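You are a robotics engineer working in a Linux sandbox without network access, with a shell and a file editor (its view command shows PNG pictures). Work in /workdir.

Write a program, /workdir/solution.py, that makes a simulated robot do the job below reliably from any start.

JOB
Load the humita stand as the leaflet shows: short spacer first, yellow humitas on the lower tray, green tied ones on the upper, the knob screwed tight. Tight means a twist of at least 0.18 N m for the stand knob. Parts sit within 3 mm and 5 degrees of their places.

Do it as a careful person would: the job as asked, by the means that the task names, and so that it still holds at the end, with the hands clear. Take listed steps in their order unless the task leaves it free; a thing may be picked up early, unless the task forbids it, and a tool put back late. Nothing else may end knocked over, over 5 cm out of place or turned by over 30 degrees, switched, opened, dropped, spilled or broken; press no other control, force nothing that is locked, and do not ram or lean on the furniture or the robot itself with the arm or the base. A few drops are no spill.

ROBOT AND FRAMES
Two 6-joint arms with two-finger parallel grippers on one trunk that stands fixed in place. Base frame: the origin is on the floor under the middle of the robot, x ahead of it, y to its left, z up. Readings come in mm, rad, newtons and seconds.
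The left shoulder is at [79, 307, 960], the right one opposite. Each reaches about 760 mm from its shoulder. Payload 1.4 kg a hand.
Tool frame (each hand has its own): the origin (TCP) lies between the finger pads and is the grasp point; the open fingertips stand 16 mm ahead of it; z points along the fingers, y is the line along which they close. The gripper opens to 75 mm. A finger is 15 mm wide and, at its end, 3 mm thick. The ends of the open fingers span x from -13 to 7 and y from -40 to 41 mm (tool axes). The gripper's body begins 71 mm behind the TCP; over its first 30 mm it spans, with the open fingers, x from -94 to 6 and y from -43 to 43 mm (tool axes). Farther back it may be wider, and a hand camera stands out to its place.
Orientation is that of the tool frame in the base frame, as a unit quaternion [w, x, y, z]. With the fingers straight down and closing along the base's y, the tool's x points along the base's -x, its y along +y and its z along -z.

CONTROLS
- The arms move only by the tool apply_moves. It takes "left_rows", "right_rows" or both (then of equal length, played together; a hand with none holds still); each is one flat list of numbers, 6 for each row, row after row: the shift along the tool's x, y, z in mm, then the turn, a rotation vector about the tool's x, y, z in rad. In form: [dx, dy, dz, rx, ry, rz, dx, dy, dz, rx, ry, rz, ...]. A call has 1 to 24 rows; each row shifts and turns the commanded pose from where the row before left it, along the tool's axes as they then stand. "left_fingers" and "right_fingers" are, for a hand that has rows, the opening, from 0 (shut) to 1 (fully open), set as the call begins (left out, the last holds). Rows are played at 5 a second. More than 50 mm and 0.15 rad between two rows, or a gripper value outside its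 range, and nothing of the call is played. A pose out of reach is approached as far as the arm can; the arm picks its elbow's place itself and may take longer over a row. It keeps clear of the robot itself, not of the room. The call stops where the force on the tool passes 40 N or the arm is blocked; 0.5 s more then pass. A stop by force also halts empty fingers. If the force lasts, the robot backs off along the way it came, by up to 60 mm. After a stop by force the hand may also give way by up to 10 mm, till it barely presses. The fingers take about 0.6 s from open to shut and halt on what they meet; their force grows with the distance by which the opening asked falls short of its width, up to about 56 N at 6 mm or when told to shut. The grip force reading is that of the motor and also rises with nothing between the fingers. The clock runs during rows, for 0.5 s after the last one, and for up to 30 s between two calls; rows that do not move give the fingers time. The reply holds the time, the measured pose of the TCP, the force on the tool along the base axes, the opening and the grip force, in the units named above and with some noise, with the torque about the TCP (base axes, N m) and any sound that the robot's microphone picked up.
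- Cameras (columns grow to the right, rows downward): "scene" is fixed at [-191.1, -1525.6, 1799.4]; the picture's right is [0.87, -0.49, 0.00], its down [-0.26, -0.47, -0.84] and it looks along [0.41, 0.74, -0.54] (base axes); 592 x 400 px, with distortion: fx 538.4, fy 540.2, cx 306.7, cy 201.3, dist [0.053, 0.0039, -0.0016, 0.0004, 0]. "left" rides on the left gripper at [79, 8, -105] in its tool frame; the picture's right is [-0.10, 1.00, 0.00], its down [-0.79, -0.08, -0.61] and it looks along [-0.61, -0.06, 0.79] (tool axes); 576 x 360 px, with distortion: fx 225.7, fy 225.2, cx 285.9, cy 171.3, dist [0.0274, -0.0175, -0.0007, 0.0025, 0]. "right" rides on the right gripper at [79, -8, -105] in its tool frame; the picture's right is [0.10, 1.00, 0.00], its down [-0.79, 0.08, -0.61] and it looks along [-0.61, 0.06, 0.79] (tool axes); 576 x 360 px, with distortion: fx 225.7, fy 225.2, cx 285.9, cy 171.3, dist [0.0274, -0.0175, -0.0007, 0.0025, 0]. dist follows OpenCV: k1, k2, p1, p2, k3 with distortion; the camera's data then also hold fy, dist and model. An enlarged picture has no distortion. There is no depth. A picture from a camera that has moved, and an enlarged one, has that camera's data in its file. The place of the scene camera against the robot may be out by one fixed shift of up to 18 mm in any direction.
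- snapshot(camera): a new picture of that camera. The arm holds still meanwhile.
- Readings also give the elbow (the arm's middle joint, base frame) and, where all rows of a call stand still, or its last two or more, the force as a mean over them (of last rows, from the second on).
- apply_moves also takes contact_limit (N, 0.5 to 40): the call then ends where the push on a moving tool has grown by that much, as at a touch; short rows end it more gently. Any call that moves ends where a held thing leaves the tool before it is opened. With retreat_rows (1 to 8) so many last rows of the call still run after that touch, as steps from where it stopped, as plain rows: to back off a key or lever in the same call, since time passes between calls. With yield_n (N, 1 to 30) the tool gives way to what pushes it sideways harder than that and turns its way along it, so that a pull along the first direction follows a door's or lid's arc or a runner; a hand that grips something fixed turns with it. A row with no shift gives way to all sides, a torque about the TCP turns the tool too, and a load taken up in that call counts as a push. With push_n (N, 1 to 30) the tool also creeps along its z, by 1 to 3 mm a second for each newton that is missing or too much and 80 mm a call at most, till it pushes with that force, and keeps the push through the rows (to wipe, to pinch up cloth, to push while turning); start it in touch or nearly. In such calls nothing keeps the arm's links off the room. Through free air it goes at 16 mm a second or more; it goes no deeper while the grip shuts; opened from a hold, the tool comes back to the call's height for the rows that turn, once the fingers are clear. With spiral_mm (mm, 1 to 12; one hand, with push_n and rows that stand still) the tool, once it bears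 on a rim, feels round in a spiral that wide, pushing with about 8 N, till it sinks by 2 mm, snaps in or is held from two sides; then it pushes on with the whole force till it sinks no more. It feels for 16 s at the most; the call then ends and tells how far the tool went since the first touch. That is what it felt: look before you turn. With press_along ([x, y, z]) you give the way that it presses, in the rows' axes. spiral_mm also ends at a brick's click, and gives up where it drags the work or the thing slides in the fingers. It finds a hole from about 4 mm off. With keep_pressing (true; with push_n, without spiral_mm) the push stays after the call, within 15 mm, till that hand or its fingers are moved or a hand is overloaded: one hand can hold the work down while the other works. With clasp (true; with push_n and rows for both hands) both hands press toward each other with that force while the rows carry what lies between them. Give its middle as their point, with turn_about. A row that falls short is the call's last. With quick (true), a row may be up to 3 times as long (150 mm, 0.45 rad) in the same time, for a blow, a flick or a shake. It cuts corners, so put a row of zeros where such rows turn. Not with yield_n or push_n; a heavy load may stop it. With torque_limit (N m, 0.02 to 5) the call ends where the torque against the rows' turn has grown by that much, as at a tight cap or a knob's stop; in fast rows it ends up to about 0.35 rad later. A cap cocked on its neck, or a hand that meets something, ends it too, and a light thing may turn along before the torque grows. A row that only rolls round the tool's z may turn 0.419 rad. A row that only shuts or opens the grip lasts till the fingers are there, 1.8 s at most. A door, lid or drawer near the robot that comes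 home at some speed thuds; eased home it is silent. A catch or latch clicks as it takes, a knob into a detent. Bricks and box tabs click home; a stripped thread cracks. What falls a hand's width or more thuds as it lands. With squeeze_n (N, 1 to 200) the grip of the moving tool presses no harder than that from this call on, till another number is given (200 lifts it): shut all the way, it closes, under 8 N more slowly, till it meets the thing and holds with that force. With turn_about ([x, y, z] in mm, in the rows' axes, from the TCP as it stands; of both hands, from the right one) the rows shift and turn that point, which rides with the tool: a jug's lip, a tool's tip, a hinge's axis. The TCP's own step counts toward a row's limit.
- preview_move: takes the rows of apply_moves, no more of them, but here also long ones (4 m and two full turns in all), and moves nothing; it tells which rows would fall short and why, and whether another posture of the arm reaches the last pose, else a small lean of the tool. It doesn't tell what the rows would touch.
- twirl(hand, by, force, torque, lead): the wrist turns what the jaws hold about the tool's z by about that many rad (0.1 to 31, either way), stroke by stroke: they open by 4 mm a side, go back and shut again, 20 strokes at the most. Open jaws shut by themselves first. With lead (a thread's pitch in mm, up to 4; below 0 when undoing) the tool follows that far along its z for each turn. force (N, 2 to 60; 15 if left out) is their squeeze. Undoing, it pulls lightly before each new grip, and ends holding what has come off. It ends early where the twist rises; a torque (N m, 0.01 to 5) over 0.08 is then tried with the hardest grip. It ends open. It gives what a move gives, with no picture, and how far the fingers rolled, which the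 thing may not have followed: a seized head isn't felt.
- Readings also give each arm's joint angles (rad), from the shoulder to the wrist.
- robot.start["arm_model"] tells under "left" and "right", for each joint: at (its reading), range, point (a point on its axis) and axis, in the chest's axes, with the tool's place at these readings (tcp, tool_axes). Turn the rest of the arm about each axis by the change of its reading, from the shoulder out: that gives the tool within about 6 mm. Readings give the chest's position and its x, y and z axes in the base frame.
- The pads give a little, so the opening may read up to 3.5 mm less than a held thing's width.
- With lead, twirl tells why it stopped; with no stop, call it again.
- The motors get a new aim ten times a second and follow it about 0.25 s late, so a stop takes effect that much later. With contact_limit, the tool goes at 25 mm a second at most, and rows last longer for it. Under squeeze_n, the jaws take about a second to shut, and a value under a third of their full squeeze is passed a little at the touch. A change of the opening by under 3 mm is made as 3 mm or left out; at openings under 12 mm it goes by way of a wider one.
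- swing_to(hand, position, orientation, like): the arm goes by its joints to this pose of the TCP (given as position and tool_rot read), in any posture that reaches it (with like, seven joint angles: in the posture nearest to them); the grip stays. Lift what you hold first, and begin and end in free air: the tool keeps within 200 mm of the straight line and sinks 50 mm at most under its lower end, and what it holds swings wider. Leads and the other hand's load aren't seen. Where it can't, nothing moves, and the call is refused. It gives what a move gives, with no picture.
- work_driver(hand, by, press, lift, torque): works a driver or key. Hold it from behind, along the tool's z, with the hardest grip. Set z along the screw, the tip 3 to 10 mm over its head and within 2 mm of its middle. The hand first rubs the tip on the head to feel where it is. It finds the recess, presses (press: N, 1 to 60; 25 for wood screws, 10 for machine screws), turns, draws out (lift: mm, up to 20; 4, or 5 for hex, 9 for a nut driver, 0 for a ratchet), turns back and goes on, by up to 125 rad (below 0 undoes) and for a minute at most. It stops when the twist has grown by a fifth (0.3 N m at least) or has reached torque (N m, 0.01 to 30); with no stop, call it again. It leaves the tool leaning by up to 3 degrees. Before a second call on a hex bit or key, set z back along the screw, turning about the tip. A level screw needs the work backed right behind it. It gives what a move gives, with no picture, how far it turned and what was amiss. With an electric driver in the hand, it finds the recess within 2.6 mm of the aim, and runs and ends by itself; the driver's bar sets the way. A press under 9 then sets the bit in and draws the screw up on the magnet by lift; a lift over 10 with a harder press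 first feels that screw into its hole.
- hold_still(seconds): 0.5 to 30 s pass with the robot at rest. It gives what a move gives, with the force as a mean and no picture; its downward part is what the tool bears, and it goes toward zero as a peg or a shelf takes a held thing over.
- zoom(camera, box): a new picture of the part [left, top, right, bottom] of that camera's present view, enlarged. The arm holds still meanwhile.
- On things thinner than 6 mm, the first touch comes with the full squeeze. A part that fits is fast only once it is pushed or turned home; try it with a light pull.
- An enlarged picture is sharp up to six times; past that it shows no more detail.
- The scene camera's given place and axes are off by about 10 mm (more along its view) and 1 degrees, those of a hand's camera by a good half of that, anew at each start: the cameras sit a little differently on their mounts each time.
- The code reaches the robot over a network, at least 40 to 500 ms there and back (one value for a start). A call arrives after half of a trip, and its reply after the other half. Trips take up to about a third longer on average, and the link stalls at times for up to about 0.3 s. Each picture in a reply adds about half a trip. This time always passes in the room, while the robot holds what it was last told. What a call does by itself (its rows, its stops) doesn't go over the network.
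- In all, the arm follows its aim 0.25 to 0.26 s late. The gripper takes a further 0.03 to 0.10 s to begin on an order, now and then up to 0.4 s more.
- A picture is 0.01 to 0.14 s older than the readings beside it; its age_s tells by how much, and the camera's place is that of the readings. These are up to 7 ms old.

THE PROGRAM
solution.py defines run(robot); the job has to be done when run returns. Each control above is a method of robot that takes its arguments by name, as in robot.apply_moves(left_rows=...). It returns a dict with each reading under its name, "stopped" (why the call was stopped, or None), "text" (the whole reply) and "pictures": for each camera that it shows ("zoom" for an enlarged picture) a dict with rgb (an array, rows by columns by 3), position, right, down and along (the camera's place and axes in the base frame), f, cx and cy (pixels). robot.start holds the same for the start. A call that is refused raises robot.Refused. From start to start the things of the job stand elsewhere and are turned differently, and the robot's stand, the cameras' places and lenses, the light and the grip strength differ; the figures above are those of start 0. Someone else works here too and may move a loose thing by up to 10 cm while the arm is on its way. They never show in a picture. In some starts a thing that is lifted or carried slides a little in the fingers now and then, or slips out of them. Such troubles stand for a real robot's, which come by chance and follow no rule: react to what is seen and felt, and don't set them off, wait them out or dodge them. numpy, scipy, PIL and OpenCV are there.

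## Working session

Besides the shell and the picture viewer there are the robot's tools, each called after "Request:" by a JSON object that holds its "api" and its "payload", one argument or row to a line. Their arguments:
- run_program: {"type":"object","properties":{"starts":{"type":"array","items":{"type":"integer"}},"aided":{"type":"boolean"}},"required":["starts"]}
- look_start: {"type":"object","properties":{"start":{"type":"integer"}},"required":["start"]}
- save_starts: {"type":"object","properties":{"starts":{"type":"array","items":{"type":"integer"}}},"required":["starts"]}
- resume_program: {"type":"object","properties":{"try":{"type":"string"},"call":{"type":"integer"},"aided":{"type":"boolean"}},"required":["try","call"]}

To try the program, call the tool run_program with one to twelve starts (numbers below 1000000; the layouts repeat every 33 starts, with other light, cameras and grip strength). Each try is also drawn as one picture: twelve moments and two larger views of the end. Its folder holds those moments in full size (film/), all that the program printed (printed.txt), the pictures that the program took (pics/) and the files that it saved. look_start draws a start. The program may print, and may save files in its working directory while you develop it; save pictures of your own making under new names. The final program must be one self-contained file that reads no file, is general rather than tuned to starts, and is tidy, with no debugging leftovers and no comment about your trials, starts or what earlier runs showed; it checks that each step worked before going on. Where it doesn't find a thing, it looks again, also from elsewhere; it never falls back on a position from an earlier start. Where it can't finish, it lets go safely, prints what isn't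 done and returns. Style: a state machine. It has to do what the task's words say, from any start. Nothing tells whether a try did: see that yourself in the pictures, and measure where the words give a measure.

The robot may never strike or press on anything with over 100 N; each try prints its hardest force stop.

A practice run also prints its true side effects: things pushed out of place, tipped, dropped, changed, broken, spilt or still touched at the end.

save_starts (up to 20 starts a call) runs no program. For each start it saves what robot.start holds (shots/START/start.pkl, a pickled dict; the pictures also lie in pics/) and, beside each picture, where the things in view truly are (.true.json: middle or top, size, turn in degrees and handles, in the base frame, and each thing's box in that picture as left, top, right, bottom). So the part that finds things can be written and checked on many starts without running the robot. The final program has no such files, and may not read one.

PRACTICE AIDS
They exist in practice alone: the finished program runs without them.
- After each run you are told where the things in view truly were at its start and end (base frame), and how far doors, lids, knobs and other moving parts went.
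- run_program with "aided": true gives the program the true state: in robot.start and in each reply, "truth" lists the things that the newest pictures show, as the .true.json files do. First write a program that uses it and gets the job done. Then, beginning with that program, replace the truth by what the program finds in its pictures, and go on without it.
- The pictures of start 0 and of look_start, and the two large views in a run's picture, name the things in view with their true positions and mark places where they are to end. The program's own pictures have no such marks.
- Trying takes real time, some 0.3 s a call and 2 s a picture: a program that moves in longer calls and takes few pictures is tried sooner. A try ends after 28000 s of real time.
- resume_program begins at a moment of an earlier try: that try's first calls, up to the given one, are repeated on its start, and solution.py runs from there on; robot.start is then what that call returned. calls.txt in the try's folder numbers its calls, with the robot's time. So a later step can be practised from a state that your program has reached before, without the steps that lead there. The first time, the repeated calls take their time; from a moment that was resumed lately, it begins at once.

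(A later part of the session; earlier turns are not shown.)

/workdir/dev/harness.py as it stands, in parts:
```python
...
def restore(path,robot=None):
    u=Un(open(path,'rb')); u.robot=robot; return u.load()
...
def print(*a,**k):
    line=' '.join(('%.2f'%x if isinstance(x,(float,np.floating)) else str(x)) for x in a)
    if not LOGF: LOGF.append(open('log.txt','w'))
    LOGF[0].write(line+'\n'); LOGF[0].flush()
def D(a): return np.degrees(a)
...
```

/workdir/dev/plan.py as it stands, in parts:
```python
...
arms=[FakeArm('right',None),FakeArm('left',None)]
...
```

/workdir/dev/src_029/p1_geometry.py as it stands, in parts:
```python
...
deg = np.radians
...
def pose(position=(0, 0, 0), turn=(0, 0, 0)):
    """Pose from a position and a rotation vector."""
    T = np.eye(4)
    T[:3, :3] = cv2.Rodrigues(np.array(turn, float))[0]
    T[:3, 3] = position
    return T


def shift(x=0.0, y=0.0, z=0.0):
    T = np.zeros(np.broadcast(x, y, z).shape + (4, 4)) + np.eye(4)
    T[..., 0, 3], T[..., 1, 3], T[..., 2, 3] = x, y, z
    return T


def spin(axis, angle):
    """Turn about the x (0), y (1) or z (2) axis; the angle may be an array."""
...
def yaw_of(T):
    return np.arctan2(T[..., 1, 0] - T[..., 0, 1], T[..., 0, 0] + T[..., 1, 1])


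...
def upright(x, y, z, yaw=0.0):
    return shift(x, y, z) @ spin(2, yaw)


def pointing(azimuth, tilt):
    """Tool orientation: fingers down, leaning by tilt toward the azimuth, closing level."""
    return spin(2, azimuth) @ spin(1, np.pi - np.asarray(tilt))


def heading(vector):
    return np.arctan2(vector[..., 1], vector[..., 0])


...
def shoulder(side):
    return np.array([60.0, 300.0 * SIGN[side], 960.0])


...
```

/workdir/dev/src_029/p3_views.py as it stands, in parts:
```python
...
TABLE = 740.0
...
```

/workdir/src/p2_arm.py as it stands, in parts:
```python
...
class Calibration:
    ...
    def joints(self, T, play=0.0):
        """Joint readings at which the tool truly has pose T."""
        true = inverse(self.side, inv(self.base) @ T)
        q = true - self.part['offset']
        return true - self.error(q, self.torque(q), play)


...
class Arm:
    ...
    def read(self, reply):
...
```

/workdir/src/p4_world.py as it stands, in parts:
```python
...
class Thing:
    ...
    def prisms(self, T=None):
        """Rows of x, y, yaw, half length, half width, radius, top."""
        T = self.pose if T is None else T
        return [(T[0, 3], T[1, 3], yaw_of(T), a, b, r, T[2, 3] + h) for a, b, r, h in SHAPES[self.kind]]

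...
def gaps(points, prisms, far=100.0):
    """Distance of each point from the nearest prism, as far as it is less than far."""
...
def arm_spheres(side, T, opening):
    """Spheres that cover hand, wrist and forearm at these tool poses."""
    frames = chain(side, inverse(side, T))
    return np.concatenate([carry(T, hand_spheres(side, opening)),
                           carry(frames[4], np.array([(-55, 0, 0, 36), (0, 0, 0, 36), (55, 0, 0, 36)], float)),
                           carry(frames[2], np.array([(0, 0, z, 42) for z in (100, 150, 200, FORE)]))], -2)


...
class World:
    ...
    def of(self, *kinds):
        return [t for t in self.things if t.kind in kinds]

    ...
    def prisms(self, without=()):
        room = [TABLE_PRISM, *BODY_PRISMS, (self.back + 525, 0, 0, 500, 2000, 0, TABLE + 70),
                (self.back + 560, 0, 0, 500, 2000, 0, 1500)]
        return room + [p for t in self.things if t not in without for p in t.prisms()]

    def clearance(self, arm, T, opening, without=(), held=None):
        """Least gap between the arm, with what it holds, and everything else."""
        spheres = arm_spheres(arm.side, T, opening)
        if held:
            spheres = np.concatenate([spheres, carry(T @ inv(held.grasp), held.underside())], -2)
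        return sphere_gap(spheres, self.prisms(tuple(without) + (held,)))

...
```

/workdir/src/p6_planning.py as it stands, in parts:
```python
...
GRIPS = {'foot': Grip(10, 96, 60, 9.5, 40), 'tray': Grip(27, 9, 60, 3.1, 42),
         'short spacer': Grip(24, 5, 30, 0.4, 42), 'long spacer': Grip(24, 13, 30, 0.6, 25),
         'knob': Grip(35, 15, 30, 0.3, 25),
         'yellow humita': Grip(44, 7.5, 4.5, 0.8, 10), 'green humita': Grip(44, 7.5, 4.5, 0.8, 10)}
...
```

```bash
cd /workdir && cat src/p4* && cat dev/ck.py && ls runs/029_start4/ck* | tr '\n' ' '
```

```text
# ---------------------------------------------------------------- things, and the room they take

ROD_TOP = 146.0
HUMITAS = ('yellow humita', 'green humita')
SPACERS = ('short spacer', 'long spacer')
SMALL = HUMITAS + SPACERS + ('knob',)
COUNTS = {'board': 2, 'tray': 2, 'foot': 1, 'yellow humita': 4, 'green humita': 4, 'knob': 1, 'long spacer': 1,
          'short spacer': 1}
# Upright prisms with rounded corners: half length, half width, radius, height.
SHAPES = {'foot': [(0, 0, 70, 10), (0, 0, 7.5, ROD_TOP)], 'tray': [(0, 0, 119, 11), (0, 0, 14, 30)],
          'short spacer': [(0, 0, 12, 22)], 'long spacer': [(0, 0, 12, 36)], 'knob': [(0, 0, 18, 33)],
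          'yellow humita': [(35, 12, 10, 25)], 'green humita': [(35, 12, 10, 25)], 'board': [(160, 52.5, 0, 6)]}
POCKETS = spin(2, np.arange(4) * np.pi / 2) @ upright(74.5, 0, TRAY_FLOOR, np.pi / 2)
FENCES = [(0, -26, 30, 1.25), (0, 26, 30, 1.25), (-48.5, 0, 1.25, 15), (48.5, 0, 1.25, 15)]     # middle, half sizes
TABLE_PRISM = (0, 0, 0, 5000, 5000, 0, TABLE)
BODY_PRISMS = [(0, 0, 0, 150, 435, 0, 855), (60, 300, 0, 0, 0, 55, 990), (60, -300, 0, 0, 0, 55, 990)]


class Thing:
    """A loose thing; its pose has the origin in the middle of its underside."""

    def __init__(self, kind, T):
        self.kind, self.pose = kind, T
        self.height = SHAPES[kind][-1][3]
        self.grasp = None       # the tool's pose in the thing's frame, while it is held
        self.fitted = False     # whether it has its place on the stand
        self.tries = 0          # how often it has been laid in a pocket, or turned on the rod

    @property
    def xy(self):
        return self.pose[:2, 3]

    def prisms(self, T=None):
        """Rows of x, y, yaw, half length, half width, radius, top."""
        T = self.pose if T is None else T
        return [(T[0, 3], T[1, 3], yaw_of(T), a, b, r, T[2, 3] + h) for a, b, r, h in SHAPES[self.kind]]

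    @property
    def on_table(self):
        return self.pose[2, 3] < TABLE + 10

    def rim(self, z=0.0, grow=0.0):
        """Points round its footprint, in its own frame."""
        a, b, r, _ = SHAPES[self.kind][0]
        points = ring(r + grow + 1e-3, z, 12 if r < 30 else 36) @ spin(2, 0.01)[:3, :3]
        points[:, :2] += np.sign(points[:, :2]) * (a, b)
        return np.vstack([points, (points + np.roll(points, 1, 0)) / 2]) if a else points

    def hull(self, margin=0.0, T=None):
        """Points round its body, in the base frame."""
        points = np.vstack([self.rim(0, margin), self.rim(min(self.height, 36), margin)])
        return apply(self.pose if T is None else T, points)

    def underside(self):
        """Spheres (x, y, z, radius) that stand for it while it is carried."""
        rim = self.rim()
        scales = np.arange(1, 0, -20 / norm(rim[0]))
        points = np.vstack([rim * s for s in scales])
        return np.c_[points, np.zeros(len(points))]


def side_gap(x, y, prism):
    """Level distance of points from a prism; negative inside."""
    px, py, yaw, length, width, radius = map(float, prism[:6])
    dx, dy = x - px, y - py
    if not length:
        return np.sqrt(dx * dx + dy * dy) - radius
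    c, s = float(np.cos(yaw)), float(np.sin(yaw))
    u, v = np.abs(dx * c + dy * s) - length, np.abs(dy * c - dx * s) - width
    return np.sqrt(np.maximum(u, 0) ** 2 + np.maximum(v, 0) ** 2) + np.minimum(np.maximum(u, v), 0) - radius


def side_gaps(points, prisms):
    """Level distance of each point from the nearest prism."""
    x, y = (np.array(points[..., k], 'f4') for k in range(2))
    return functools.reduce(np.minimum, (side_gap(x, y, prism) for prism in prisms), np.full(x.shape, np.inf, 'f4'))


def gaps(points, prisms, far=100.0):
    """Distance of each point from the nearest prism, as far as it is less than far."""
    x, y, z = (np.array(points[..., k], 'f4') for k in range(3))
    least, low, high = np.full(x.shape, far, 'f4'), (x.min(), y.min()), (x.max(), y.max())
    lowest = z.min()
    for prism in prisms:
        if (lowest < prism[6] + far and norm(np.clip(prism[:2], low, high) - prism[:2])
                < np.hypot(prism[3], prism[4]) + prism[5] + far):
            side, above = side_gap(x, y, prism), z - float(prism[6])
            least = np.minimum(least, np.sqrt(np.maximum(side, 0) ** 2 + np.maximum(above, 0) ** 2)
                               + np.minimum(np.maximum(side, above), 0))
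    return least


def sphere_gap(spheres, prisms):
    """Least gap between a set of spheres and the prisms."""
    return (gaps(spheres, prisms) - spheres[..., 3]).min(-1)


def hidden(eye, points, prisms):
    """Whether the line of sight from an eye to each point passes through one of the prisms."""
    way = eye[..., None, :] - points
    return gaps(points[:, None] + np.geomspace(0.003, 0.9, 60)[:, None] * way[..., None, :], prisms, 2).min(-1) < 1


def carry(T, spheres):
    centres = apply(T, spheres[:, :3])
    return np.concatenate([centres, np.broadcast_to(spheres[:, 3:], centres.shape[:-1] + (1,))], -1)


# A finger's cross-sections: z, its edge at -x, its thickness.
FINGER = np.array([(16, -13, 3), (8, -17, 5), (0, -23, 7), (-10, -31, 10), (-20, -40, 13), (-35, -55, 17),
                   (-50, -70, 21), (-62, -94, 23)], float)


def finger_points(opening, side):
    return np.array([(x, side * (opening / 2 + y), z) for z, back, thick in FINGER
                     for x, y in ((7, 0), (7, thick), ((7 + back) / 2, thick), (back, thick / 2), (back, 0))])


@functools.lru_cache(64)
def hand_spheres(side, opening):
    fingers = np.vstack([finger_points(opening, 1), finger_points(opening, -1)])
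    body = [(x, y, -78, 15) for x in (-82, -57, -32, -7) for y in (-30, -10, 10, 30)]
    motor = [(-44, 0, z, 30) for z in (-110, -140)]
    camera = [(x, 4 * SIGN[side], -122, 9) for x in (5, 25, 45, 62)] + [(90, 8 * SIGN[side], -121, 19)]
    return np.vstack([np.c_[fingers, np.zeros(len(fingers))], body, motor, camera])


def arm_spheres(side, T, opening):
    """Spheres that cover hand, wrist and forearm at these tool poses."""
    frames = chain(side, inverse(side, T))
    return np.concatenate([carry(T, hand_spheres(side, opening)),
                           carry(frames[4], np.array([(-55, 0, 0, 36), (0, 0, 0, 36), (55, 0, 0, 36)], float)),
                           carry(frames[2], np.array([(0, 0, z, 42) for z in (100, 150, 200, FORE)]))], -2)


def body_gap(side, q):
    """Gap between the hand and the robot's own body, as the robot reckons it from its readings."""
    return sphere_gap(carry(forward(side, q), hand_spheres(side, 75)[-17:]), BODY_PRISMS)


class World:
    """What is known of the table: its things and how far back it is free."""

    def __init__(self, things=(), back=520.0, corners=None):
        self.things, self.back, self.corners = list(things), back, corners

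    def changed(self, without=(), plus=()):
        """A world to plan in, with some things taken away and others added."""
        return World([t for t in self.things if t not in without] + list(plus), self.back, self.corners)

    def inside_table(self, points):
        """How far points lie inside the table top's edges."""
        along = np.roll(self.corners, -1, 0) - self.corners
        inward = along[:, ::-1] * (1, -1) / norm(along, axis=1, keepdims=True)
        inward *= np.sign(((self.corners.mean(0) - self.corners) * inward).sum(1, keepdims=True))
        return (points[..., :2] @ inward.T - (self.corners * inward).sum(1)).min(-1)

    def support(self, kind, T):
        """Height at which a thing rests here, and whether it lies aslant on a board's edge."""
        boards, tray = [b.prisms()[0] for b in self.of('board')], self.top_tray()
        if tray and kind in SMALL and norm(T[:2, 3] - tray.xy) < 112 and T[2, 3] > TABLE + 20:
            return apply(tray.pose, apply(inv(tray.pose), T[:3, 3]) * (1, 1, 0) + TRAY_FLOOR * UP)[2], True
        if kind == 'board' or not boards:
            return TABLE, False
        rim = Thing(kind, T).rim(grow=-4)
        share = (side_gaps(apply(T, np.vstack([rim, 0.6 * rim, 0.3 * rim])), boards) < 0).mean()
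        if kind not in HUMITAS:
            return TABLE + 6 * (share > 0.5), False
        return TABLE + min(6, 40 * share, 2.5 + 6 * share), 0 < share < 0.7

    def of(self, *kinds):
        return [t for t in self.things if t.kind in kinds]

    def loose(self, *kinds):
        return [t for t in self.of(*kinds) if not t.fitted]

    @property
    def begun(self):
        return any(t.fitted for t in self.things)

    def on_stand(self):
        return [t for t in self.things if t.kind == 'foot' or not t.on_table]

    def top_tray(self):
        return max((t for t in self.of('tray') if t.fitted), key=lambda t: t.pose[2, 3], default=None)

    def move_stand(self, T):
        """Give the foot a new pose, and all that it carries with it."""
        move = T @ inv(self.of('foot')[0].pose)
        for thing in self.on_stand():
            thing.pose = move @ thing.pose

    def move_top_tray(self, T):
        """Give the top tray a new pose; the stand beneath shifts with it, and what lies on it also turns."""
        tray = self.top_tray()
        self.move_stand(shift(*T[:2, 3] - tray.xy) @ self.of('foot')[0].pose)
        move, floor = T @ inv(tray.pose), tray.pose[2, 3] - 10
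        for thing in [tray] + [t for t in self.of(*HUMITAS) if t.pose[2, 3] > floor]:
            thing.pose = move @ thing.pose

    def prisms(self, without=()):
        room = [TABLE_PRISM, *BODY_PRISMS, (self.back + 525, 0, 0, 500, 2000, 0, TABLE + 70),
                (self.back + 560, 0, 0, 500, 2000, 0, 1500)]
        return room + [p for t in self.things if t not in without for p in t.prisms()]

    def clearance(self, arm, T, opening, without=(), held=None):
        """Least gap between the arm, with what it holds, and everything else."""
        spheres = arm_spheres(arm.side, T, opening)
        if held:
            spheres = np.concatenate([spheres, carry(T @ inv(held.grasp), held.underside())], -2)
        return sphere_gap(spheres, self.prisms(tuple(without) + (held,)))

    def raised(self, arm, T, z, slope=0.45):
        """T at another height, drawn toward the shoulder as far as the arm needs; a stretched arm lifts loads aslant."""
        inward = (shoulder(arm.side) - T[:3, 3]) * (1, 1, 0)
        least = max(0, min(slope * (z - T[2, 3]), norm(inward) - 550)) * (arm.weight > HEAVY)
        poses = shift(*((least + np.arange(0, 260, 6.0)) * inward[:, None] / norm(inward))) @ shift(z=z - T[2, 3]) @ T
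        elbow = arm.cal.joints(poses)[:, 2]
        return poses[np.argmax(elbow > min(Q_MIN[2] + 0.1, max(arm.cal.joints(T)[2], Q_MIN[2]) - 0.02))]

    def route(self, arm, T, margin=16.0):
        """Joint waypoints to T: up, across and down, as low as is safe."""
        start, width = arm.tool, max(arm.width, arm.opening)
        ends = self.clearance(arm, np.array([start, T]), width, held=arm.held)
        across = np.r_[np.zeros(4), np.ones(24), np.zeros(5)][:, None]
        for share, slope, z in itertools.product((1, 0.5), (0.45, 0), np.arange(min(start[2, 3], T[2, 3]), 1120, 15)):
            a, b = self.raised(arm, start, max(z, start[2, 3]), slope), self.raised(arm, T, max(z, T[2, 3]), 0)
            q = arm.cal.joints(np.array([start + (a - start) * k / 5 for k in range(1, 6)]
                                        + [b + (T - b) * k / 5 for k in range(6)]))
            path = np.clip(np.vstack([q[:4], np.linspace(q[4], q[5], 24), q[6:]]), Q_MIN - 0.02, Q_MAX + 0.02)
            poses = arm.cal.tool(path)
            way = norm(poses[:, None, :3, 3] - [start[:3, 3], T[:3, 3]], axis=2)
            need = np.minimum(margin, (ends - 1.5 + 0.5 * way * across).min(1))
            if (self.clearance(arm, poses, width, held=arm.held) > share * need).all():
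                return path
        raise Trouble('no free way for the %s arm' % arm.side)

    def barriers(self, T):
        """Prisms of the fences, the hub and the rod, if they may hide a part of a thing at this pose."""
        tray = self.top_tray()
        if not tray or T[2, 3] < tray.pose[2, 3] - 10:
            return []
        fences = [(*apply(P, (x, y, 0))[:2], yaw_of(P), a, b, 0, apply(P, (x, y, 8))[2])
                  for P in tray.pose @ POCKETS for x, y, a, b in FENCES]
        return fences + [t.prisms()[-1] for t in [tray] + self.of('foot') if norm(t.xy - T[:2, 3]) > 20]

    def viewpoint(self, arm, target, distance, steep, turn=0.0, without=(), spread=15.0):
        """Tool pose from which the camera sees a point above the fingers, and the cost of that compromise.

        Best is the given distance and elevation, from the side of the shoulder turned by turn."""
        bearing = heading(target - shoulder(arm.side))
        far, rise, side, ahead = grid(distance * np.array([0.8, 1, 1.25, 1.6]), deg(np.arange(20, 81, 10)),
                                      deg(np.arange(-75, 76, 15)), deg([11, 18, 25]))
        turned = pointing(bearing + side, np.pi / 2 - rise - ahead)
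        eye = target - far[:, None] * np.c_[np.cos(rise) * np.cos(bearing + side),
                                            np.cos(rise) * np.sin(bearing + side), -np.sin(rise)]
        poses = shift(*(eye - apply(turned, [arm.cal.mount[:3, 3]])[:, 0]).T) @ turned
        q = arm.cal.joints(poses)
        cost = (np.abs(np.log(far / distance)) * 2 + np.abs(rise - steep) * 2 + np.abs(side - turn) * 1.5
                + np.abs(ahead - deg(18)) + norm(q - arm.q, axis=1) * 0.15 + 100 * (joint_room(q) < 0.05)
                + 100 * (body_gap(arm.side, q) < 15))
        best = np.argsort(cost)[:120]
        points = target + ring(spread, 0, 8)
        seen = apply(inv(poses[best] @ arm.cal.mount), points)
        prisms = [p for t in self.things if t not in without for p in t.prisms()] + BODY_PRISMS
        lost = hidden(eye[best], points, prisms) | (seen[..., 1] < -0.7 * seen[..., 2])
        cost = cost[best] + 100 * (self.clearance(arm, poses[best], 75, held=arm.held) < 20) + 4 * lost.mean(1)
        return poses[best[cost.argmin()]], cost.min()
# load checkpoints offline
import glob,pickle,sys
exec(open('/workdir/solution.py').read().split('def run(robot):\n    drive')[0] if False else open('/workdir/solution.py').read())
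import builtins; print=builtins.print
runs/029_start4/ck_0000.pkl runs/029_start4/ck_0077.pkl runs/029_start4/ck_0102.pkl runs/029_start4/ck_0113.pkl runs/029_start4/ck_0122.pkl runs/029_start4/ck_0133.pkl runs/029_start4/ck_0144.pkl runs/029_start4/ck_0156.pkl runs/029_start4/ck_0166.pkl runs/029_start4/ck_0178.pkl runs/029_start4/ck_0190.pkl runs/029_start4/ck_0208.pkl runs/029_start4/ck_0224.pkl runs/029_start4/ck_0238.pkl runs/029_start4/ck_0252.pkl runs/029_start4/ck_0262.pkl runs/029_start4/ck_0275.pkl runs/029_start4/ck_0291.pkl runs/029_start4/ck_0321.pkl runs/029_start4/ck_0332.pkl runs/029_start4/ck_0346.pkl runs/029_start4/ck_0356.pkl runs/029_start4/ck_0369.pkl runs/029_start4/ck_0380.pkl runs/029_start4/ck_0403.pkl runs/029_start4/ck_0419.pkl runs/029_start4/ck_0438.pkl runs/029_start4/ck_0452.pkl runs/029_start4/ck_0467.pkl runs/029_start4/ck_0483.pkl runs/029_start4/ck_0499.pkl runs/029_start4/ck_0509.pkl runs/029_start4/ck_0532.pkl runs/029_start4/ck_0541.pkl runs/029_start4/ck_0557.pkl runs/029_start4/ck_0569.pkl runs/029_start4/ck_0593.pkl runs/029_start4/ck_0604.pkl runs/029_start4/ck_0619.pkl runs/029_start4/ck_0629.pkl runs/029_start4/ck_0645.pkl runs/029_start4/ck_0647.pkl runs/029_start4/ck_0681.pkl runs/029_start4/ck_0683.pkl runs/029_start4/ck_0717.pkl runs/029_start4/ck_0719.pkl runs/029_start4/ck_0753.pkl runs/029_start4/ck_0755.pkl runs/029_start4/ck_0789.pkl runs/029_start4/ck_0791.pkl runs/029_start4/ck_0825.pkl runs/029_start4/ck_0827.pkl runs/029_start4/ck_0861.pkl runs/029_start4/ck_0863.pkl runs/029_start4/ck_0897.pkl runs/029_start4/ck_0899.pkl runs/029_start4/ck_0933.pkl runs/029_start4/ck_0935.pkl runs/029_start4/ck_0969.pkl runs/029_start4/ck_0971.pkl runs/029_start4/ck_1005.pkl runs/029_start4/ck_1007.pkl runs/029_start4/ck_1041.pkl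 runs/029_start4/ck_1043.pkl runs/029_start4/ck_1077.pkl runs/029_start4/ck_1079.pkl runs/029_start4/ck_1113.pkl runs/029_start4/ck_1115.pkl runs/029_start4/ck_1149.pkl 
```

```bash
cd /workdir && cat src/p1* src/p2*
```

```text
"""Load the humita stand: short spacer, tray, yellow humitas, long spacer, tray, green humitas, knob.

Lengths are in mm, angles in rad, forces in N. Poses are 4 x 4 matrices in the base frame.
"""
import collections
import copy
import functools
import itertools

import cv2
import numpy as np
from scipy.optimize import least_squares
from scipy.spatial import cKDTree
from scipy.spatial.transform import Rotation

# ---------------------------------------------------------------- poses

deg = np.radians
norm = np.linalg.norm
UP = np.array([0.0, 0.0, 1.0])


def pose(position=(0, 0, 0), turn=(0, 0, 0)):
    """Pose from a position and a rotation vector."""
    T = np.eye(4)
    T[:3, :3] = cv2.Rodrigues(np.array(turn, float))[0]
    T[:3, 3] = position
    return T


def shift(x=0.0, y=0.0, z=0.0):
    T = np.zeros(np.broadcast(x, y, z).shape + (4, 4)) + np.eye(4)
    T[..., 0, 3], T[..., 1, 3], T[..., 2, 3] = x, y, z
    return T


def spin(axis, angle):
    """Turn about the x (0), y (1) or z (2) axis; the angle may be an array."""
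    T = np.zeros(np.shape(angle) + (4, 4)) + np.eye(4)
    i, j = (axis + 1) % 3, (axis + 2) % 3
    T[..., i, i] = T[..., j, j] = np.cos(angle)
    T[..., j, i] = np.sin(angle)
    T[..., i, j] = -np.sin(angle)
    return T


def inv(T):
    return np.linalg.inv(T)


def apply(T, points):
    return np.asarray(points, float) @ np.swapaxes(T[..., :3, :3], -1, -2) + (
        T[..., None, :3, 3] if T.ndim > 2 else T[:3, 3])


def turn_of(T):
    return Rotation.from_matrix(T[..., :3, :3]).as_rotvec()


def yaw_of(T):
    return np.arctan2(T[..., 1, 0] - T[..., 0, 1], T[..., 0, 0] + T[..., 1, 1])


def tilt_of(T):
    return np.arccos(np.clip(T[..., 2, 2], -1, 1))


def upright(x, y, z, yaw=0.0):
    return shift(x, y, z) @ spin(2, yaw)


def pointing(azimuth, tilt):
    """Tool orientation: fingers down, leaning by tilt toward the azimuth, closing level."""
    return spin(2, azimuth) @ spin(1, np.pi - np.asarray(tilt))


def heading(vector):
    return np.arctan2(vector[..., 1], vector[..., 0])


def wrap(angle, period=2 * np.pi):
    return (angle + period / 2) % period - period / 2


def ring(radius, z=0.0, count=48):
    a = np.arange(count) * 2 * np.pi / count
    return np.c_[radius * np.cos(a), radius * np.sin(a), np.full(count, z)]


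def grid(*axes):
    """All combinations of the axes' values, as one flat array for each axis."""
    return [g.ravel() for g in np.meshgrid(*axes, indexing='ij')]


# ---------------------------------------------------------------- kinematics
# Joints: azimuth, shoulder, elbow, wrist pitch, wrist yaw, roll; the same signs on both arms.

SIGN = {'left': 1, 'right': -1}
UPPER, FORE, WRIST, ELBOW_BEND = 264.0, 252.25, 74.0, 0.24
WRIST_IN_TOOL = np.array([-44.04, 0.0, -166.3])
Q_MIN = np.array([-2.0, -1.2, 0.55, -1.5, -1.45, -2.02])
Q_MAX = np.array([2.0, 1.95, 2.8, 1.49, 1.45, 2.0])
COMMAND_MIN, COMMAND_MAX = Q_MIN - (0, 0, 0.22, 0.03, 0.05, 0.03), Q_MAX + (0, 0.05, 0.1, 0.03, 0.05, 0.04)


def shoulder(side):
    return np.array([60.0, 300.0 * SIGN[side], 960.0])


def chain(side, q):
    """Frames of the six joints and of the tool."""
    q = np.moveaxis(np.asarray(q, float), -1, 0)
    frames = [shift(*shoulder(side)) @ spin(2, q[0])]
    frames.append(frames[-1] @ shift(x=20) @ spin(1, q[1]))
    frames.append(frames[-1] @ shift(z=UPPER) @ spin(1, q[2] - ELBOW_BEND))
    frames.append(frames[-1] @ shift(z=FORE) @ spin(1, q[3] + ELBOW_BEND))
    frames.append(frames[-1] @ shift(z=WRIST) @ spin(0, q[4]))
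    frames.append(frames[-1] @ spin(2, q[5]))
    return frames + [frames[-1] @ shift(*-WRIST_IN_TOOL)]


def forward(side, q):
    return chain(side, q)[-1]


def inverse(side, T):
    """Joints for a tool pose; a pose beyond reach gives an elbow angle below its range."""
    w = T[..., :3, 3] + T[..., :3, :3] @ WRIST_IN_TOOL - shoulder(side)
    azimuth = np.arctan2(w[..., 1], w[..., 0])
    M = spin(2, -azimuth) @ T
    pitch = np.arctan2(M[..., 0, 2], M[..., 2, 2]) % (2 * np.pi)
    r = np.hypot(w[..., 0], w[..., 1]) - 20 - WRIST * np.sin(pitch)
    z = w[..., 2] - WRIST * np.cos(pitch)
    c = (r * r + z * z - UPPER ** 2 - FORE ** 2) / (2 * UPPER * FORE)
    bend = np.arccos(np.clip(c, -1, 0.995))
    lift = np.arctan2(r, z) - np.arctan2(FORE * np.sin(bend), UPPER + FORE * np.cos(bend))
    return np.stack([azimuth, lift, bend + ELBOW_BEND - c * (c > 0.995), pitch - lift - bend - ELBOW_BEND,
                     -np.arcsin(np.clip(M[..., 1, 2], -1, 1)), np.arctan2(M[..., 1, 0], M[..., 1, 1])], -1)


def jacobian(side, q, point=(0, 0, 0)):
    """Shift (rows 0-2) of a point of the tool, and turn (rows 3-5), for each joint's motion."""
    frames = chain(side, q)
    tip = frames[-1][..., :3, :3] @ np.array(point, float) + frames[-1][..., :3, 3]
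    axes = [F[..., :3, k] for F, k in zip(frames, (2, 1, 1, 1, 0, 2))]
    return np.stack([np.concatenate([np.cross(a, tip - F[..., :3, 3]), a], -1)
                     for F, a in zip(frames, axes)], -1)


def joint_room(q):
    """Least distance of the joints from the ends of their ranges."""
    return np.minimum(q - Q_MIN, Q_MAX - q).min(-1)


# ---------------------------------------------------------------- the arm's true pose

CAMERA_MOUNT = {'left': pose((79.3, 7.7, -104.2), (-0.496, -0.548, 1.602)),
                'right': pose((79.1, -7.7, -104.0), (-0.533, -0.484, 1.4155))}
STIFFNESS = np.array([80, 80, 80, 10, 10, 10.0])                 # N m / rad
FRICTION = np.array([5.5, 7, 7.5, 10.8, 11, 10.5]) * 1e-3        # lag of a moving joint without load
FRICTION_GROWTH = np.array([0, 1.7, 1.7, 8, 8, 0]) * 1e-3        # and for each N m that it bears
DROOP = np.array([0, 3.4, 3.3, -1, 0, 0]) * 1e-3
BACKLASH = np.array([2.7, 1.5, 0.8, 1.4, 1.8, 0.9]) * 1e-3
MOST_SAG = 62.0                                                  # a greater lead of the command counts as a blocked arm
HEAVY = 2.0                                                      # from this weight on, a load bends the arm much
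MID_POSTURE = np.array([0, 0.7, 1.3, 0.9, 0, 0])


class Calibration:
    """How the true tool and camera poses follow from an arm's joint readings."""

    PARTS = dict(base_turn=[0.015] * 3, base_shift=[15.0] * 3, mount_turn=[0.012] * 3,
                 mount_shift=[4.0] * 3, offset=[1e-4] + [0.045] * 5, gain=[0.005] * 5 + [0.001],
                 sag=[1e-6, 0.001, 0.001, 0.01, 0.01, 0.003], backlash=[0.0005] * 6)
    SPREAD = np.concatenate(list(PARTS.values()))

    def __init__(self, side, x=None):
        self.side = side
        self.x = np.zeros(len(self.SPREAD)) if x is None else x
        ends = np.cumsum([len(v) for v in self.PARTS.values()])
        self.part = dict(zip(self.PARTS, np.split(self.x * self.SPREAD, ends[:-1])))
        centre = shoulder(side) + (400, 0, -150)
        self.base = pose(centre + self.part['base_shift'], self.part['base_turn']) @ shift(*-centre)
        self.mount = pose(self.part['mount_shift'], self.part['mount_turn']) @ CAMERA_MOUNT[side]

    def torque(self, q):
        """Rough torque of the arm's own weight at each joint."""
        hand = -0.009 * jacobian(self.side, q, (-34, 0, -96))[..., 2, :]
        fore = 2.5 * np.sin(q[..., 1] + q[..., 2] - ELBOW_BEND)
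        hand[..., 1] += fore + 6.2 * np.sin(q[..., 1])
        hand[..., 2] += fore
        return hand

    def error(self, q, torque, play):
        p = self.part
        return (p['offset'] + p['gain'] * (q - MID_POSTURE) + p['sag'] * torque
                - (BACKLASH + p['backlash']) * play)

    def tool(self, q, play=0.0, torque=None):
        torque = self.torque(q) if torque is None else torque
        return self.base @ forward(self.side, q + self.error(q, torque, play))

    def joints(self, T, play=0.0):
        """Joint readings at which the tool truly has pose T."""
        true = inverse(self.side, inv(self.base) @ T)
        q = true - self.part['offset']
        return true - self.error(q, self.torque(q), play)


# ---------------------------------------------------------------- moving an arm

class Trouble(Exception):
    """A step did not work out as it should."""


class Unseen(Trouble):
    """A thing does not show where it should."""


def play_after(play, path):
    """Where the joints sit in their backlash once they have gone this way."""
    for step in np.diff(path, axis=0):
        play = np.clip(play + step / np.maximum(BACKLASH, 0.002), -1, 1)
    return play


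class Arm:
    """Joint-space control of one soft arm, with its friction and the sag under a load made good."""

    def __init__(self, robot, side):
        self.robot, self.side = robot, side
        self.cal = Calibration(side)
        self.q = None
        self.play = np.zeros(6)             # where each joint sits in its backlash, -1 to 1
        self.weight = 0.0                   # of what the hand holds
        self.push = np.zeros(3)             # the force that the hand is to exert besides
        self.held = None
        self.opening = 75.0
        self.failures = []                  # tool poses of the grasps that have not led to their end
        self.samples, self.table_colour = [], None      # pictures of the table, and its colour in them
        self.read(robot.start)
        self.command = self.q.copy()
        self.anchored = False               # whether the robot's own aim is known to equal the command

    def read(self, reply):
        side, s = self.side, SIGN[self.side]
        j = reply[side + '_joint angles']
        q = np.array([-s * j[0], j[1], j[3], j[4], -s * (j[5] - np.pi / 2), -s * j[6]])
        J = jacobian(side, q)[:3]
        miss = reply[side + '_position'] - forward(side, q)[:3, 3]
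        q += J.T @ np.linalg.solve(J @ J.T + 200.0 ** 2 * np.eye(3), miss)
        if self.q is not None:
            self.play = play_after(self.play, [self.q, q])
        self.q = q
        self.force = np.array(reply[side + '_contact_force'])
        self.moment = np.array(reply[side + '_moment'])
        self.width = reply[side + '_gripper_width']
        self.clock = reply['clock']
        self.reply = reply

    @property
    def tool(self):
        return self.cal.tool(self.q, self.play)

    def load(self, q):
        """Torque at each joint from the push, and from as much of the held weight as the arm can bear."""
        J = jacobian(self.side, q)[..., :3, :] * 1e-3
        give = norm(J @ (J[..., 2, :] / STIFFNESS)[..., None], axis=-2) * 1e3
        return -np.minimum(self.weight, MOST_SAG / give) * J[..., 2, :] - self.push @ J

    def sag(self, q):
        """What the command needs beyond the joints' angles to hold them there, friction apart."""
        return -self.load(q) / STIFFNESS - DROOP

    def friction(self, q):
        return FRICTION + FRICTION_GROWTH * np.abs(self.cal.torque(q) + self.load(q))

    @property
    def lag(self):
        """How far the command is ahead of the joints, beyond what the load explains."""
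        return self.command - self.q - self.sag(self.q)

    def anchor(self):
        """Give the arm an absolute aim, so that the commanded pose is known from here on."""
        aim = np.clip(self.command if self.anchored else self.q + self.sag(self.q), COMMAND_MIN, COMMAND_MAX)
        T, s = forward(self.side, aim), SIGN[self.side]
        x, y, z, w = Rotation.from_matrix(T[:3, :3]).as_quat().tolist()
        like = np.array([-s * aim[0], aim[1], 0, aim[2], aim[3], np.pi / 2 - s * aim[4], -s * aim[5]])
        try:
            self.read(self.robot.swing_to(hand=self.side, position=T[:3, 3].tolist(),
                                          orientation=[w, x, y, z], like=like.tolist()))
        except self.robot.Refused:
            return
        self.command, self.anchored = aim, not self.reply['stopped']

    def send(self, commands, wait=0, opening=None, **options):
        """Play joint commands as rows. Returns why the arm did not get through them, or None."""
        if not self.anchored:
            self.anchor()
        steps = []
        for q in np.clip(np.reshape(commands, (-1, 6)), COMMAND_MIN, COMMAND_MAX):
            before = steps[-1] if steps else self.command
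            move = inv(forward(self.side, before)) @ forward(self.side, q)
            count = int(max(norm(move[:3, 3]) / 44, norm(turn_of(move)) / 0.135)) + 1
            steps += [before + (q - before) * k / count for k in range(1, count + 1)]
        steps += [steps[-1] if steps else self.command] * wait
        if opening is not None:
            self.opening = opening
            options[self.side + '_fingers'] = float(np.clip(opening / 75, 0, 1))
        for part in np.array_split(steps, (len(steps) + 23) // 24):
            poses = forward(self.side, np.vstack([self.command, part]))
            moves = inv(poses[:-1]) @ poses[1:]
            rows = np.round(np.c_[moves[:, :3, 3], turn_of(moves)], 7)
            self.read(self.robot.apply_moves(**{self.side + '_rows': rows.ravel().tolist()}, **options))
            self.command = part[-1]
            why = self.reply['stopped'] or next((key for key in self.reply if 'out of reach' in key), None)
            if why:
                self.command, self.anchored = self.q.copy(), False
                return why
        return None

    def commands(self, rows):
        """Commands that draw the joints, against their friction, through these angles."""
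        lead, last, commands = self.lag, self.q.copy(), []
        for q, sag, friction in zip(rows, self.sag(rows), self.friction(rows)):
            moved = np.abs(q - last) > 0.0015
            lead = np.where(moved, 0.95 * friction * np.sign(q - last), lead)
            last = np.where(moved, q, last)
            commands.append(last + lead + sag)
        return commands

    def follow(self, waypoints, speed=200.0, wait=0, **options):
        """Move through joint waypoints, starting and ending gently."""
        if not self.anchored:
            self.anchor()
        path = np.vstack([self.q, waypoints])
        fine = np.vstack([np.linspace(a, b, 6, endpoint=False) for a, b in zip(path, path[1:])] + [path[-1]])
        length = np.r_[0, np.cumsum(np.maximum(norm(np.diff(forward(self.side, fine)[:, :3, 3], axis=0), axis=1),
                                               norm(np.diff(fine, axis=0), axis=1) * 200) + 1e-6)]
        count = int(length[-1] / (speed / 5)) + 1
        weights = np.ones(count + 2 * (count > 1))
        weights[0], weights[-1] = 0.6, 0.25
        weights[-2:-1] = 0.6
        marks = np.cumsum(weights) / weights.sum() * length[-1]
        rows = np.stack([np.interp(marks, length, fine[:, j]) for j in range(6)], -1)
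        play, why = self.play, self.send(self.commands(rows), wait, **options)
        if not why:
            self.play = play_after(play, np.vstack([path[0], rows + np.outer(marks / marks[-1], self.q - rows[-1])]))
        return why

    def through(self, poses):
        """Joint waypoints for a series of tool poses that begins near the present one."""
        q = self.cal.joints(poses, self.play)
        return self.cal.joints(poses, np.clip(self.play + (q - self.q) / np.maximum(2 * BACKLASH, 0.004), -1, 1))

    def glide(self, T, speed=60.0, wait=0, **options):
        """Move the tool in a straight line."""
        start = self.tool
        turn, way = turn_of(inv(start) @ T), T[:3, 3] - start[:3, 3]
        count = int(max(norm(way) / 12, norm(turn) / 0.1)) + 1
        path = self.through(np.array([shift(*way * k / count) @ start @ pose(turn=turn * k / count)
                                      for k in range(1, count + 1)]))
        if joint_room(path).min() < -0.17:
            raise Trouble('a pose is out of reach')
        why = self.follow(path, speed, wait, **options)
        if why and 'out of reach' in why:
            why = self.follow(path[norm(path - self.q, axis=1).argmin():], speed, wait, **options)
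        self.check_hold()
        if why and 'out of reach' not in why:
            raise Trouble('the %s arm was stopped: %s' % (self.side, why))

    def miss(self, T, point=(0, 0, 0), axes=3):
        """How far a point of the tool is from where it would be at pose T; with two axes, height apart."""
        return norm((apply(T, point) - apply(self.tool, point))[:axes])

    def reaches(self, poses):
        return joint_room(self.cal.joints(poses)).min() > -0.16

    def settle(self, T, level=0.8, height=1.5, turn=deg(1.0), point=(0, 0, 0), tries=6):
        """Correct the tool's pose till a point of it is within the tolerances. True on success."""
        scale = 1 / np.array([level, level, height, turn, turn, turn])
        boost = np.zeros(6)
        for attempt in range(tries + 1):
            now = self.tool
            miss = np.r_[apply(T, point) - apply(now, point), turn_of(T @ inv(now))] * scale
            if max(norm(miss[:2]), abs(miss[2]), norm(miss[3:])) < 1:
                return True
            if attempt < tries:
                lag, friction, before = self.lag, self.friction(self.q), self.q.copy()
                step = self.best_step(jacobian(self.side, self.q, point) * scale[:, None], miss, lag)
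                way = np.sign(step)
                slack = np.where(way * lag > 0.5 * friction, 0.5, 1) * np.maximum(0, 0.85 * friction - way * lag)
                step += way * BACKLASH * (1 - way * self.play)
                most = 1.5 * friction + 0.008
                self.send([self.q + step + self.sag(self.q) + np.clip(lag + way * (slack + boost), -most, most)], wait=1)
                stuck = (way != 0) & (way * (self.q - before) < 0.3 * np.abs(step))
                boost = np.where(stuck, boost + 0.08 * friction, 0)
        return False

    @staticmethod
    def best_step(J, miss, lag):
        """Joint step that promises the least miss, given that each joint that moves is a little off."""
        best, best_cost = np.zeros(6), np.inf
        for use in np.array(list(itertools.product((False, True), repeat=6))[1:]):
            step = np.zeros(6)
            step[use] = np.linalg.lstsq(J[:, use], miss, rcond=None)[0]
            doubt = np.where(step * lag > 0, 0.0014, 0.0024) * use
            cost = norm(J @ step - miss) ** 2 + norm(J * doubt) ** 2
            if cost < best_cost:
                best, best_cost = step, cost
        return best

    def rest(self, rows=2, **options):
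        return self.send([], rows, **options)

    def check_hold(self):
        """Raise Trouble if the fingers are no longer as far apart as the held thing is wide."""
        if self.held and 'left the tool' in (self.reply['stopped'] or ''):
            self.rest(5)
        if self.held and self.width < 0.6 * GRIPS[self.held.kind].width:
            raise Trouble('the %s is not in the hand' % self.part_with().kind)

    def part_with(self):
        """Count the hand as empty. Returns what it held."""
        thing, self.held, self.weight, self.push = self.held, None, 0.0, np.zeros(3)
        thing.grasp = None
        return thing
```

```bash
cd /workdir && cat > dev/a60.py <<'E'
exec(open('/workdir/dev/ck.py').read())
job=restore('runs/029_start4/ck_0102.pkl')['job']
w=job.world
print(w.back, w.corners)
for t in w.things: print(t.kind,t.pose[:3,3],round(D(yaw_of(t.pose))))
k,=w.of('knob')
for arm in job.arms[:1]:
  print(arm.side,arm.cal.part)
  for sense in (1,-1):
    for tilt in (60,63,66,69,72):
        xy,radius=k.xy,18
        hand = (shift(y=-sense * (radius + 7), z=GRIPS['knob'].corner + 7) @ pointing(0, deg(tilt)) @ spin(2, sense * np.pi / 2) @ shift(z=-16))
        turns=deg(np.arange(0,30,5))
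        frames = upright(*xy, TABLE, heading(xy - shoulder(arm.side)[:2]) + sense * turns)
        poses = frames @ shift(x=5) @ hand
        q=arm.cal.joints(poses)
        sp=arm_spheres(arm.side,poses[0],0)
        g=gaps(sp,w.prisms([k]))-sp[:,3]
        print(sense,tilt,np.round(q[:,2],2).tolist(),w.clearance(arm,poses,0,[k]),g.argmin(),len(g),sp[g.argmin()])
E
python dev/a60.py
```

```text
798.5614549945712 [[ 958.  622.]
 [ 374.  628.]
 [ 364.  616.]
 [ 362. -710.]
 [ 372. -730.]
 [ 958. -726.]]
board [465.7 176.5 739.8] 94
board [ 455.  -296.1  739.9] 86
tray [679.6 263.4 740.3] 0
tray [ 676.1 -353.2  740.4] 0
foot [643.4 -62.9 740.1] 0
yellow humita [484.9 -23.6 741.4] 90
yellow humita [425.1 146.7 744.7] 24
yellow humita [425.  311.5 745.1] 2
yellow humita [423.  234.8 745.6] -3
green humita [ 454.4 -420.5  745.6] 75
green humita [ 456.1 -257.   745.8] 172
green humita [ 450.5 -334.6  745.7] -3
green humita [ 430.4 -156.9  744.8] 15
knob [771.5  84.8 740.1] 0
long spacer [534.9 -87.9 739.9] 0
short spacer [692.   73.7 739.8] 0
right {'base_turn': array([-0., -0., -0.]), 'base_shift': array([-1.1, -2.6,  4.3]), 'mount_turn': array([-0.,  0., -0.]), 'mount_shift': array([0.5, 5.4, 6.2]), 'offset': array([-0.,  0., -0., -0., -0.,  0.]), 'gain': array([-0.,  0., -0.,  0., -0.,  0.]), 'sag': array([-0.,  0.,  0.,  0.,  0.,  0.]), 'backlash': array([-0., -0., -0.,  0., -0., -0.])}
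1 60 [-1.21, -1.28, -1.37, -1.46, -1.58, -1.7] [15.4 19.4 19.4 11.6  1.2 -6.2] 97 110 [689.9 -37.8 840.   30. ]
1 63 [-1.17, -1.24, -1.32, -1.42, -1.53, -1.66] [11.5 19.2 19.3 13.3  2.4 -5.1] 97 110 [686.5 -39.6 832.8  30. ]
1 66 [-1.13, -1.2, -1.29, -1.39, -1.5, -1.62] [ 8.  15.8 17.8 15.   3.9 -5.8] 97 110 [683.4 -41.3 825.5  30. ]
1 69 [-1.11, -1.18, -1.26, -1.36, -1.47, -1.59] [ 4.8 12.7 12.7 12.7  5.3 -5.5] 97 110 [680.6 -42.8 817.9  30. ]
1 72 [-1.09, -1.16, -1.24, -1.34, -1.45, -1.57] [ 2.1  7.5  7.5  7.5  6.6 -4.4] 97 110 [678.2 -44.1 810.2  30. ]
-1 60 [-1.21, -1.28, -1.37, -1.47, -1.58, -1.7] [ 6.7  6.9  8.2 10.9 15.  16.7] 95 110 [675.9  69.5 783.   15. ]
-1 63 [-1.17, -1.24, -1.32, -1.42, -1.53, -1.66] [ 2.1  2.3  4.   7.3 11.6 11.6] 95 110 [675.1  69.  777.9  15. ]
-1 66 [-1.13, -1.2, -1.29, -1.39, -1.5, -1.62] [-2.3 -2.   0.2  4.2  6.5  6.5] 95 110 [674.4  68.7 772.8  15. ]
-1 69 [-1.11, -1.18, -1.26, -1.36, -1.47, -1.59] [-6.1 -5.6 -2.8  1.3  1.3  1.3] 95 110 [674.1  68.5 767.7  15. ]
-1 72 [-1.09, -1.16, -1.24, -1.34, -1.45, -1.57] [-8.1 -7.5 -4.2 -3.8 -3.8 -3.8] 95 110 [673.9  68.4 762.5  15. ]
```

Request:
{"api": "look_start", "payload": {
  "start": 4
}}

```text
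clock: 0.0
left_position: [299.6, 142.9, 964.5]
left_tool_rot: [-0.001, 0.004, 1.0, -0.006]
left_contact_force: [-0.4, 0.5, 0.6]
left_moment: [-0.05, 0.01, -0.01]
left_gripper_width: 75.0
left_finger_force: 0.2
left_joint angles: [0.501, 0.197, 0.0, 1.669, 1.271, 1.56, 0.492]
left_elbow: [123.0, 265.0, 1218.8]
right_position: [298.7, -151.0, 963.7]
right_tool_rot: [0.004, -0.006, 1.0, -0.003]
right_contact_force: [0.3, -0.8, -0.3]
right_moment: [-0.04, -0.01, 0.04]
right_gripper_width: 75.0
right_finger_force: 0.0
right_joint angles: [0.492, 0.178, 0.0, 1.693, 1.265, 1.581, 0.48]
right_elbow: [119.0, -268.1, 1220.1]
chest position: [-0.0, -0.2, 959.9]
chest axes: [[1.0, 0.0, 0.0], [0.0, 1.0, 0.0], [0.0, 0.0, 1.0]]
pictures: runs/031_start4/pics/000_scene.png, runs/031_start4/pics/000_right.png, runs/031_start4/pics/000_left.png
```

View /workdir/runs/031_start4/pics/000_scene.png

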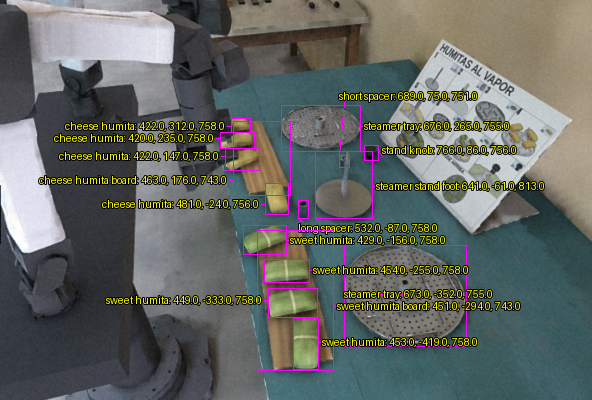

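```bash
cd /workdir && sed -i 's/job.arms\[:1\]/job.arms[1:]/' dev/a60.py && python dev/a60.py | tail -11
```

```text
left {'base_turn': array([ 0., -0.,  0.]), 'base_shift': array([1.1, 2.6, 7. ]), 'mount_turn': array([-0., -0., -0.]), 'mount_shift': array([ 5.5, -1.2, -6.3]), 'offset': array([ 0.,  0.,  0., -0.,  0., -0.]), 'gain': array([ 0., -0., -0., -0., -0., -0.]), 'sag': array([0., 0., 0., 0., 0., 0.]), 'backlash': array([ 0., -0.,  0., -0., -0.,  0.])}
1 60 [-0.67, -0.74, -0.82, -0.91, -1.01, -1.12] [ 7.2  6.7  7.   8.5 11.4 15.7] 92 110 [674.8  80.6 783.   15. ]
1 63 [0.46, -0.7, -0.78, -0.87, -0.97, -1.09] [ 2.8  2.   2.5  4.3  7.9 12.7] 92 110 [673.8  80.9 777.9  15. ]
1 66 [0.57, -0.68, -0.75, -0.84, -0.94, -1.05] [-1.2 -2.4 -1.8  0.6  4.8  7.7] 92 110 [673.2  81.1 772.8  15. ]
1 69 [0.62, 0.37, -0.73, -0.82, -0.92, -1.03] [-4.5 -6.2 -5.4 -2.2  2.6  2.6] 92 110 [672.8  81.2 767.7  15. ]
1 72 [0.65, 0.44, -0.72, -0.81, -0.9, -1.02] [-9.9 -9.8 -7.2 -3.5 -2.6 -2.6] 105 110 [574.7  74.3 766.1  36. ]
-1 60 [-0.67, -0.74, -0.81, -0.9, -1.0, -1.12] [16.7 16.7 16.7 16.7 16.7 15. ] 83 110 [715.  213.7 783.   15. ]
-1 63 [0.48, -0.7, -0.78, -0.87, -0.97, -1.08] [ 8.5 11.6 11.6 11.6 11.6 11.6] 105 110 [616.1 200.9 795.8  36. ]
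-1 66 [0.57, -0.67, -0.75, -0.84, -0.94, -1.05] [-1.4 -1.2  6.5  6.5  6.5  6.5] 105 110 [614.7 201.6 786.   36. ]
-1 69 [0.63, 0.39, -0.73, -0.82, -0.91, -1.02] [-11.3 -11.2   1.3   1.3   1.3   1.3] 105 110 [613.9 202.2 776.   36. ]
-1 72 [0.66, 0.46, -0.71, -0.8, -0.9, -1.01] [-21.3 -21.2  -3.8  -3.8  -3.8  -3.8] 105 110 [613.5 202.6 766.1  36. ]
```

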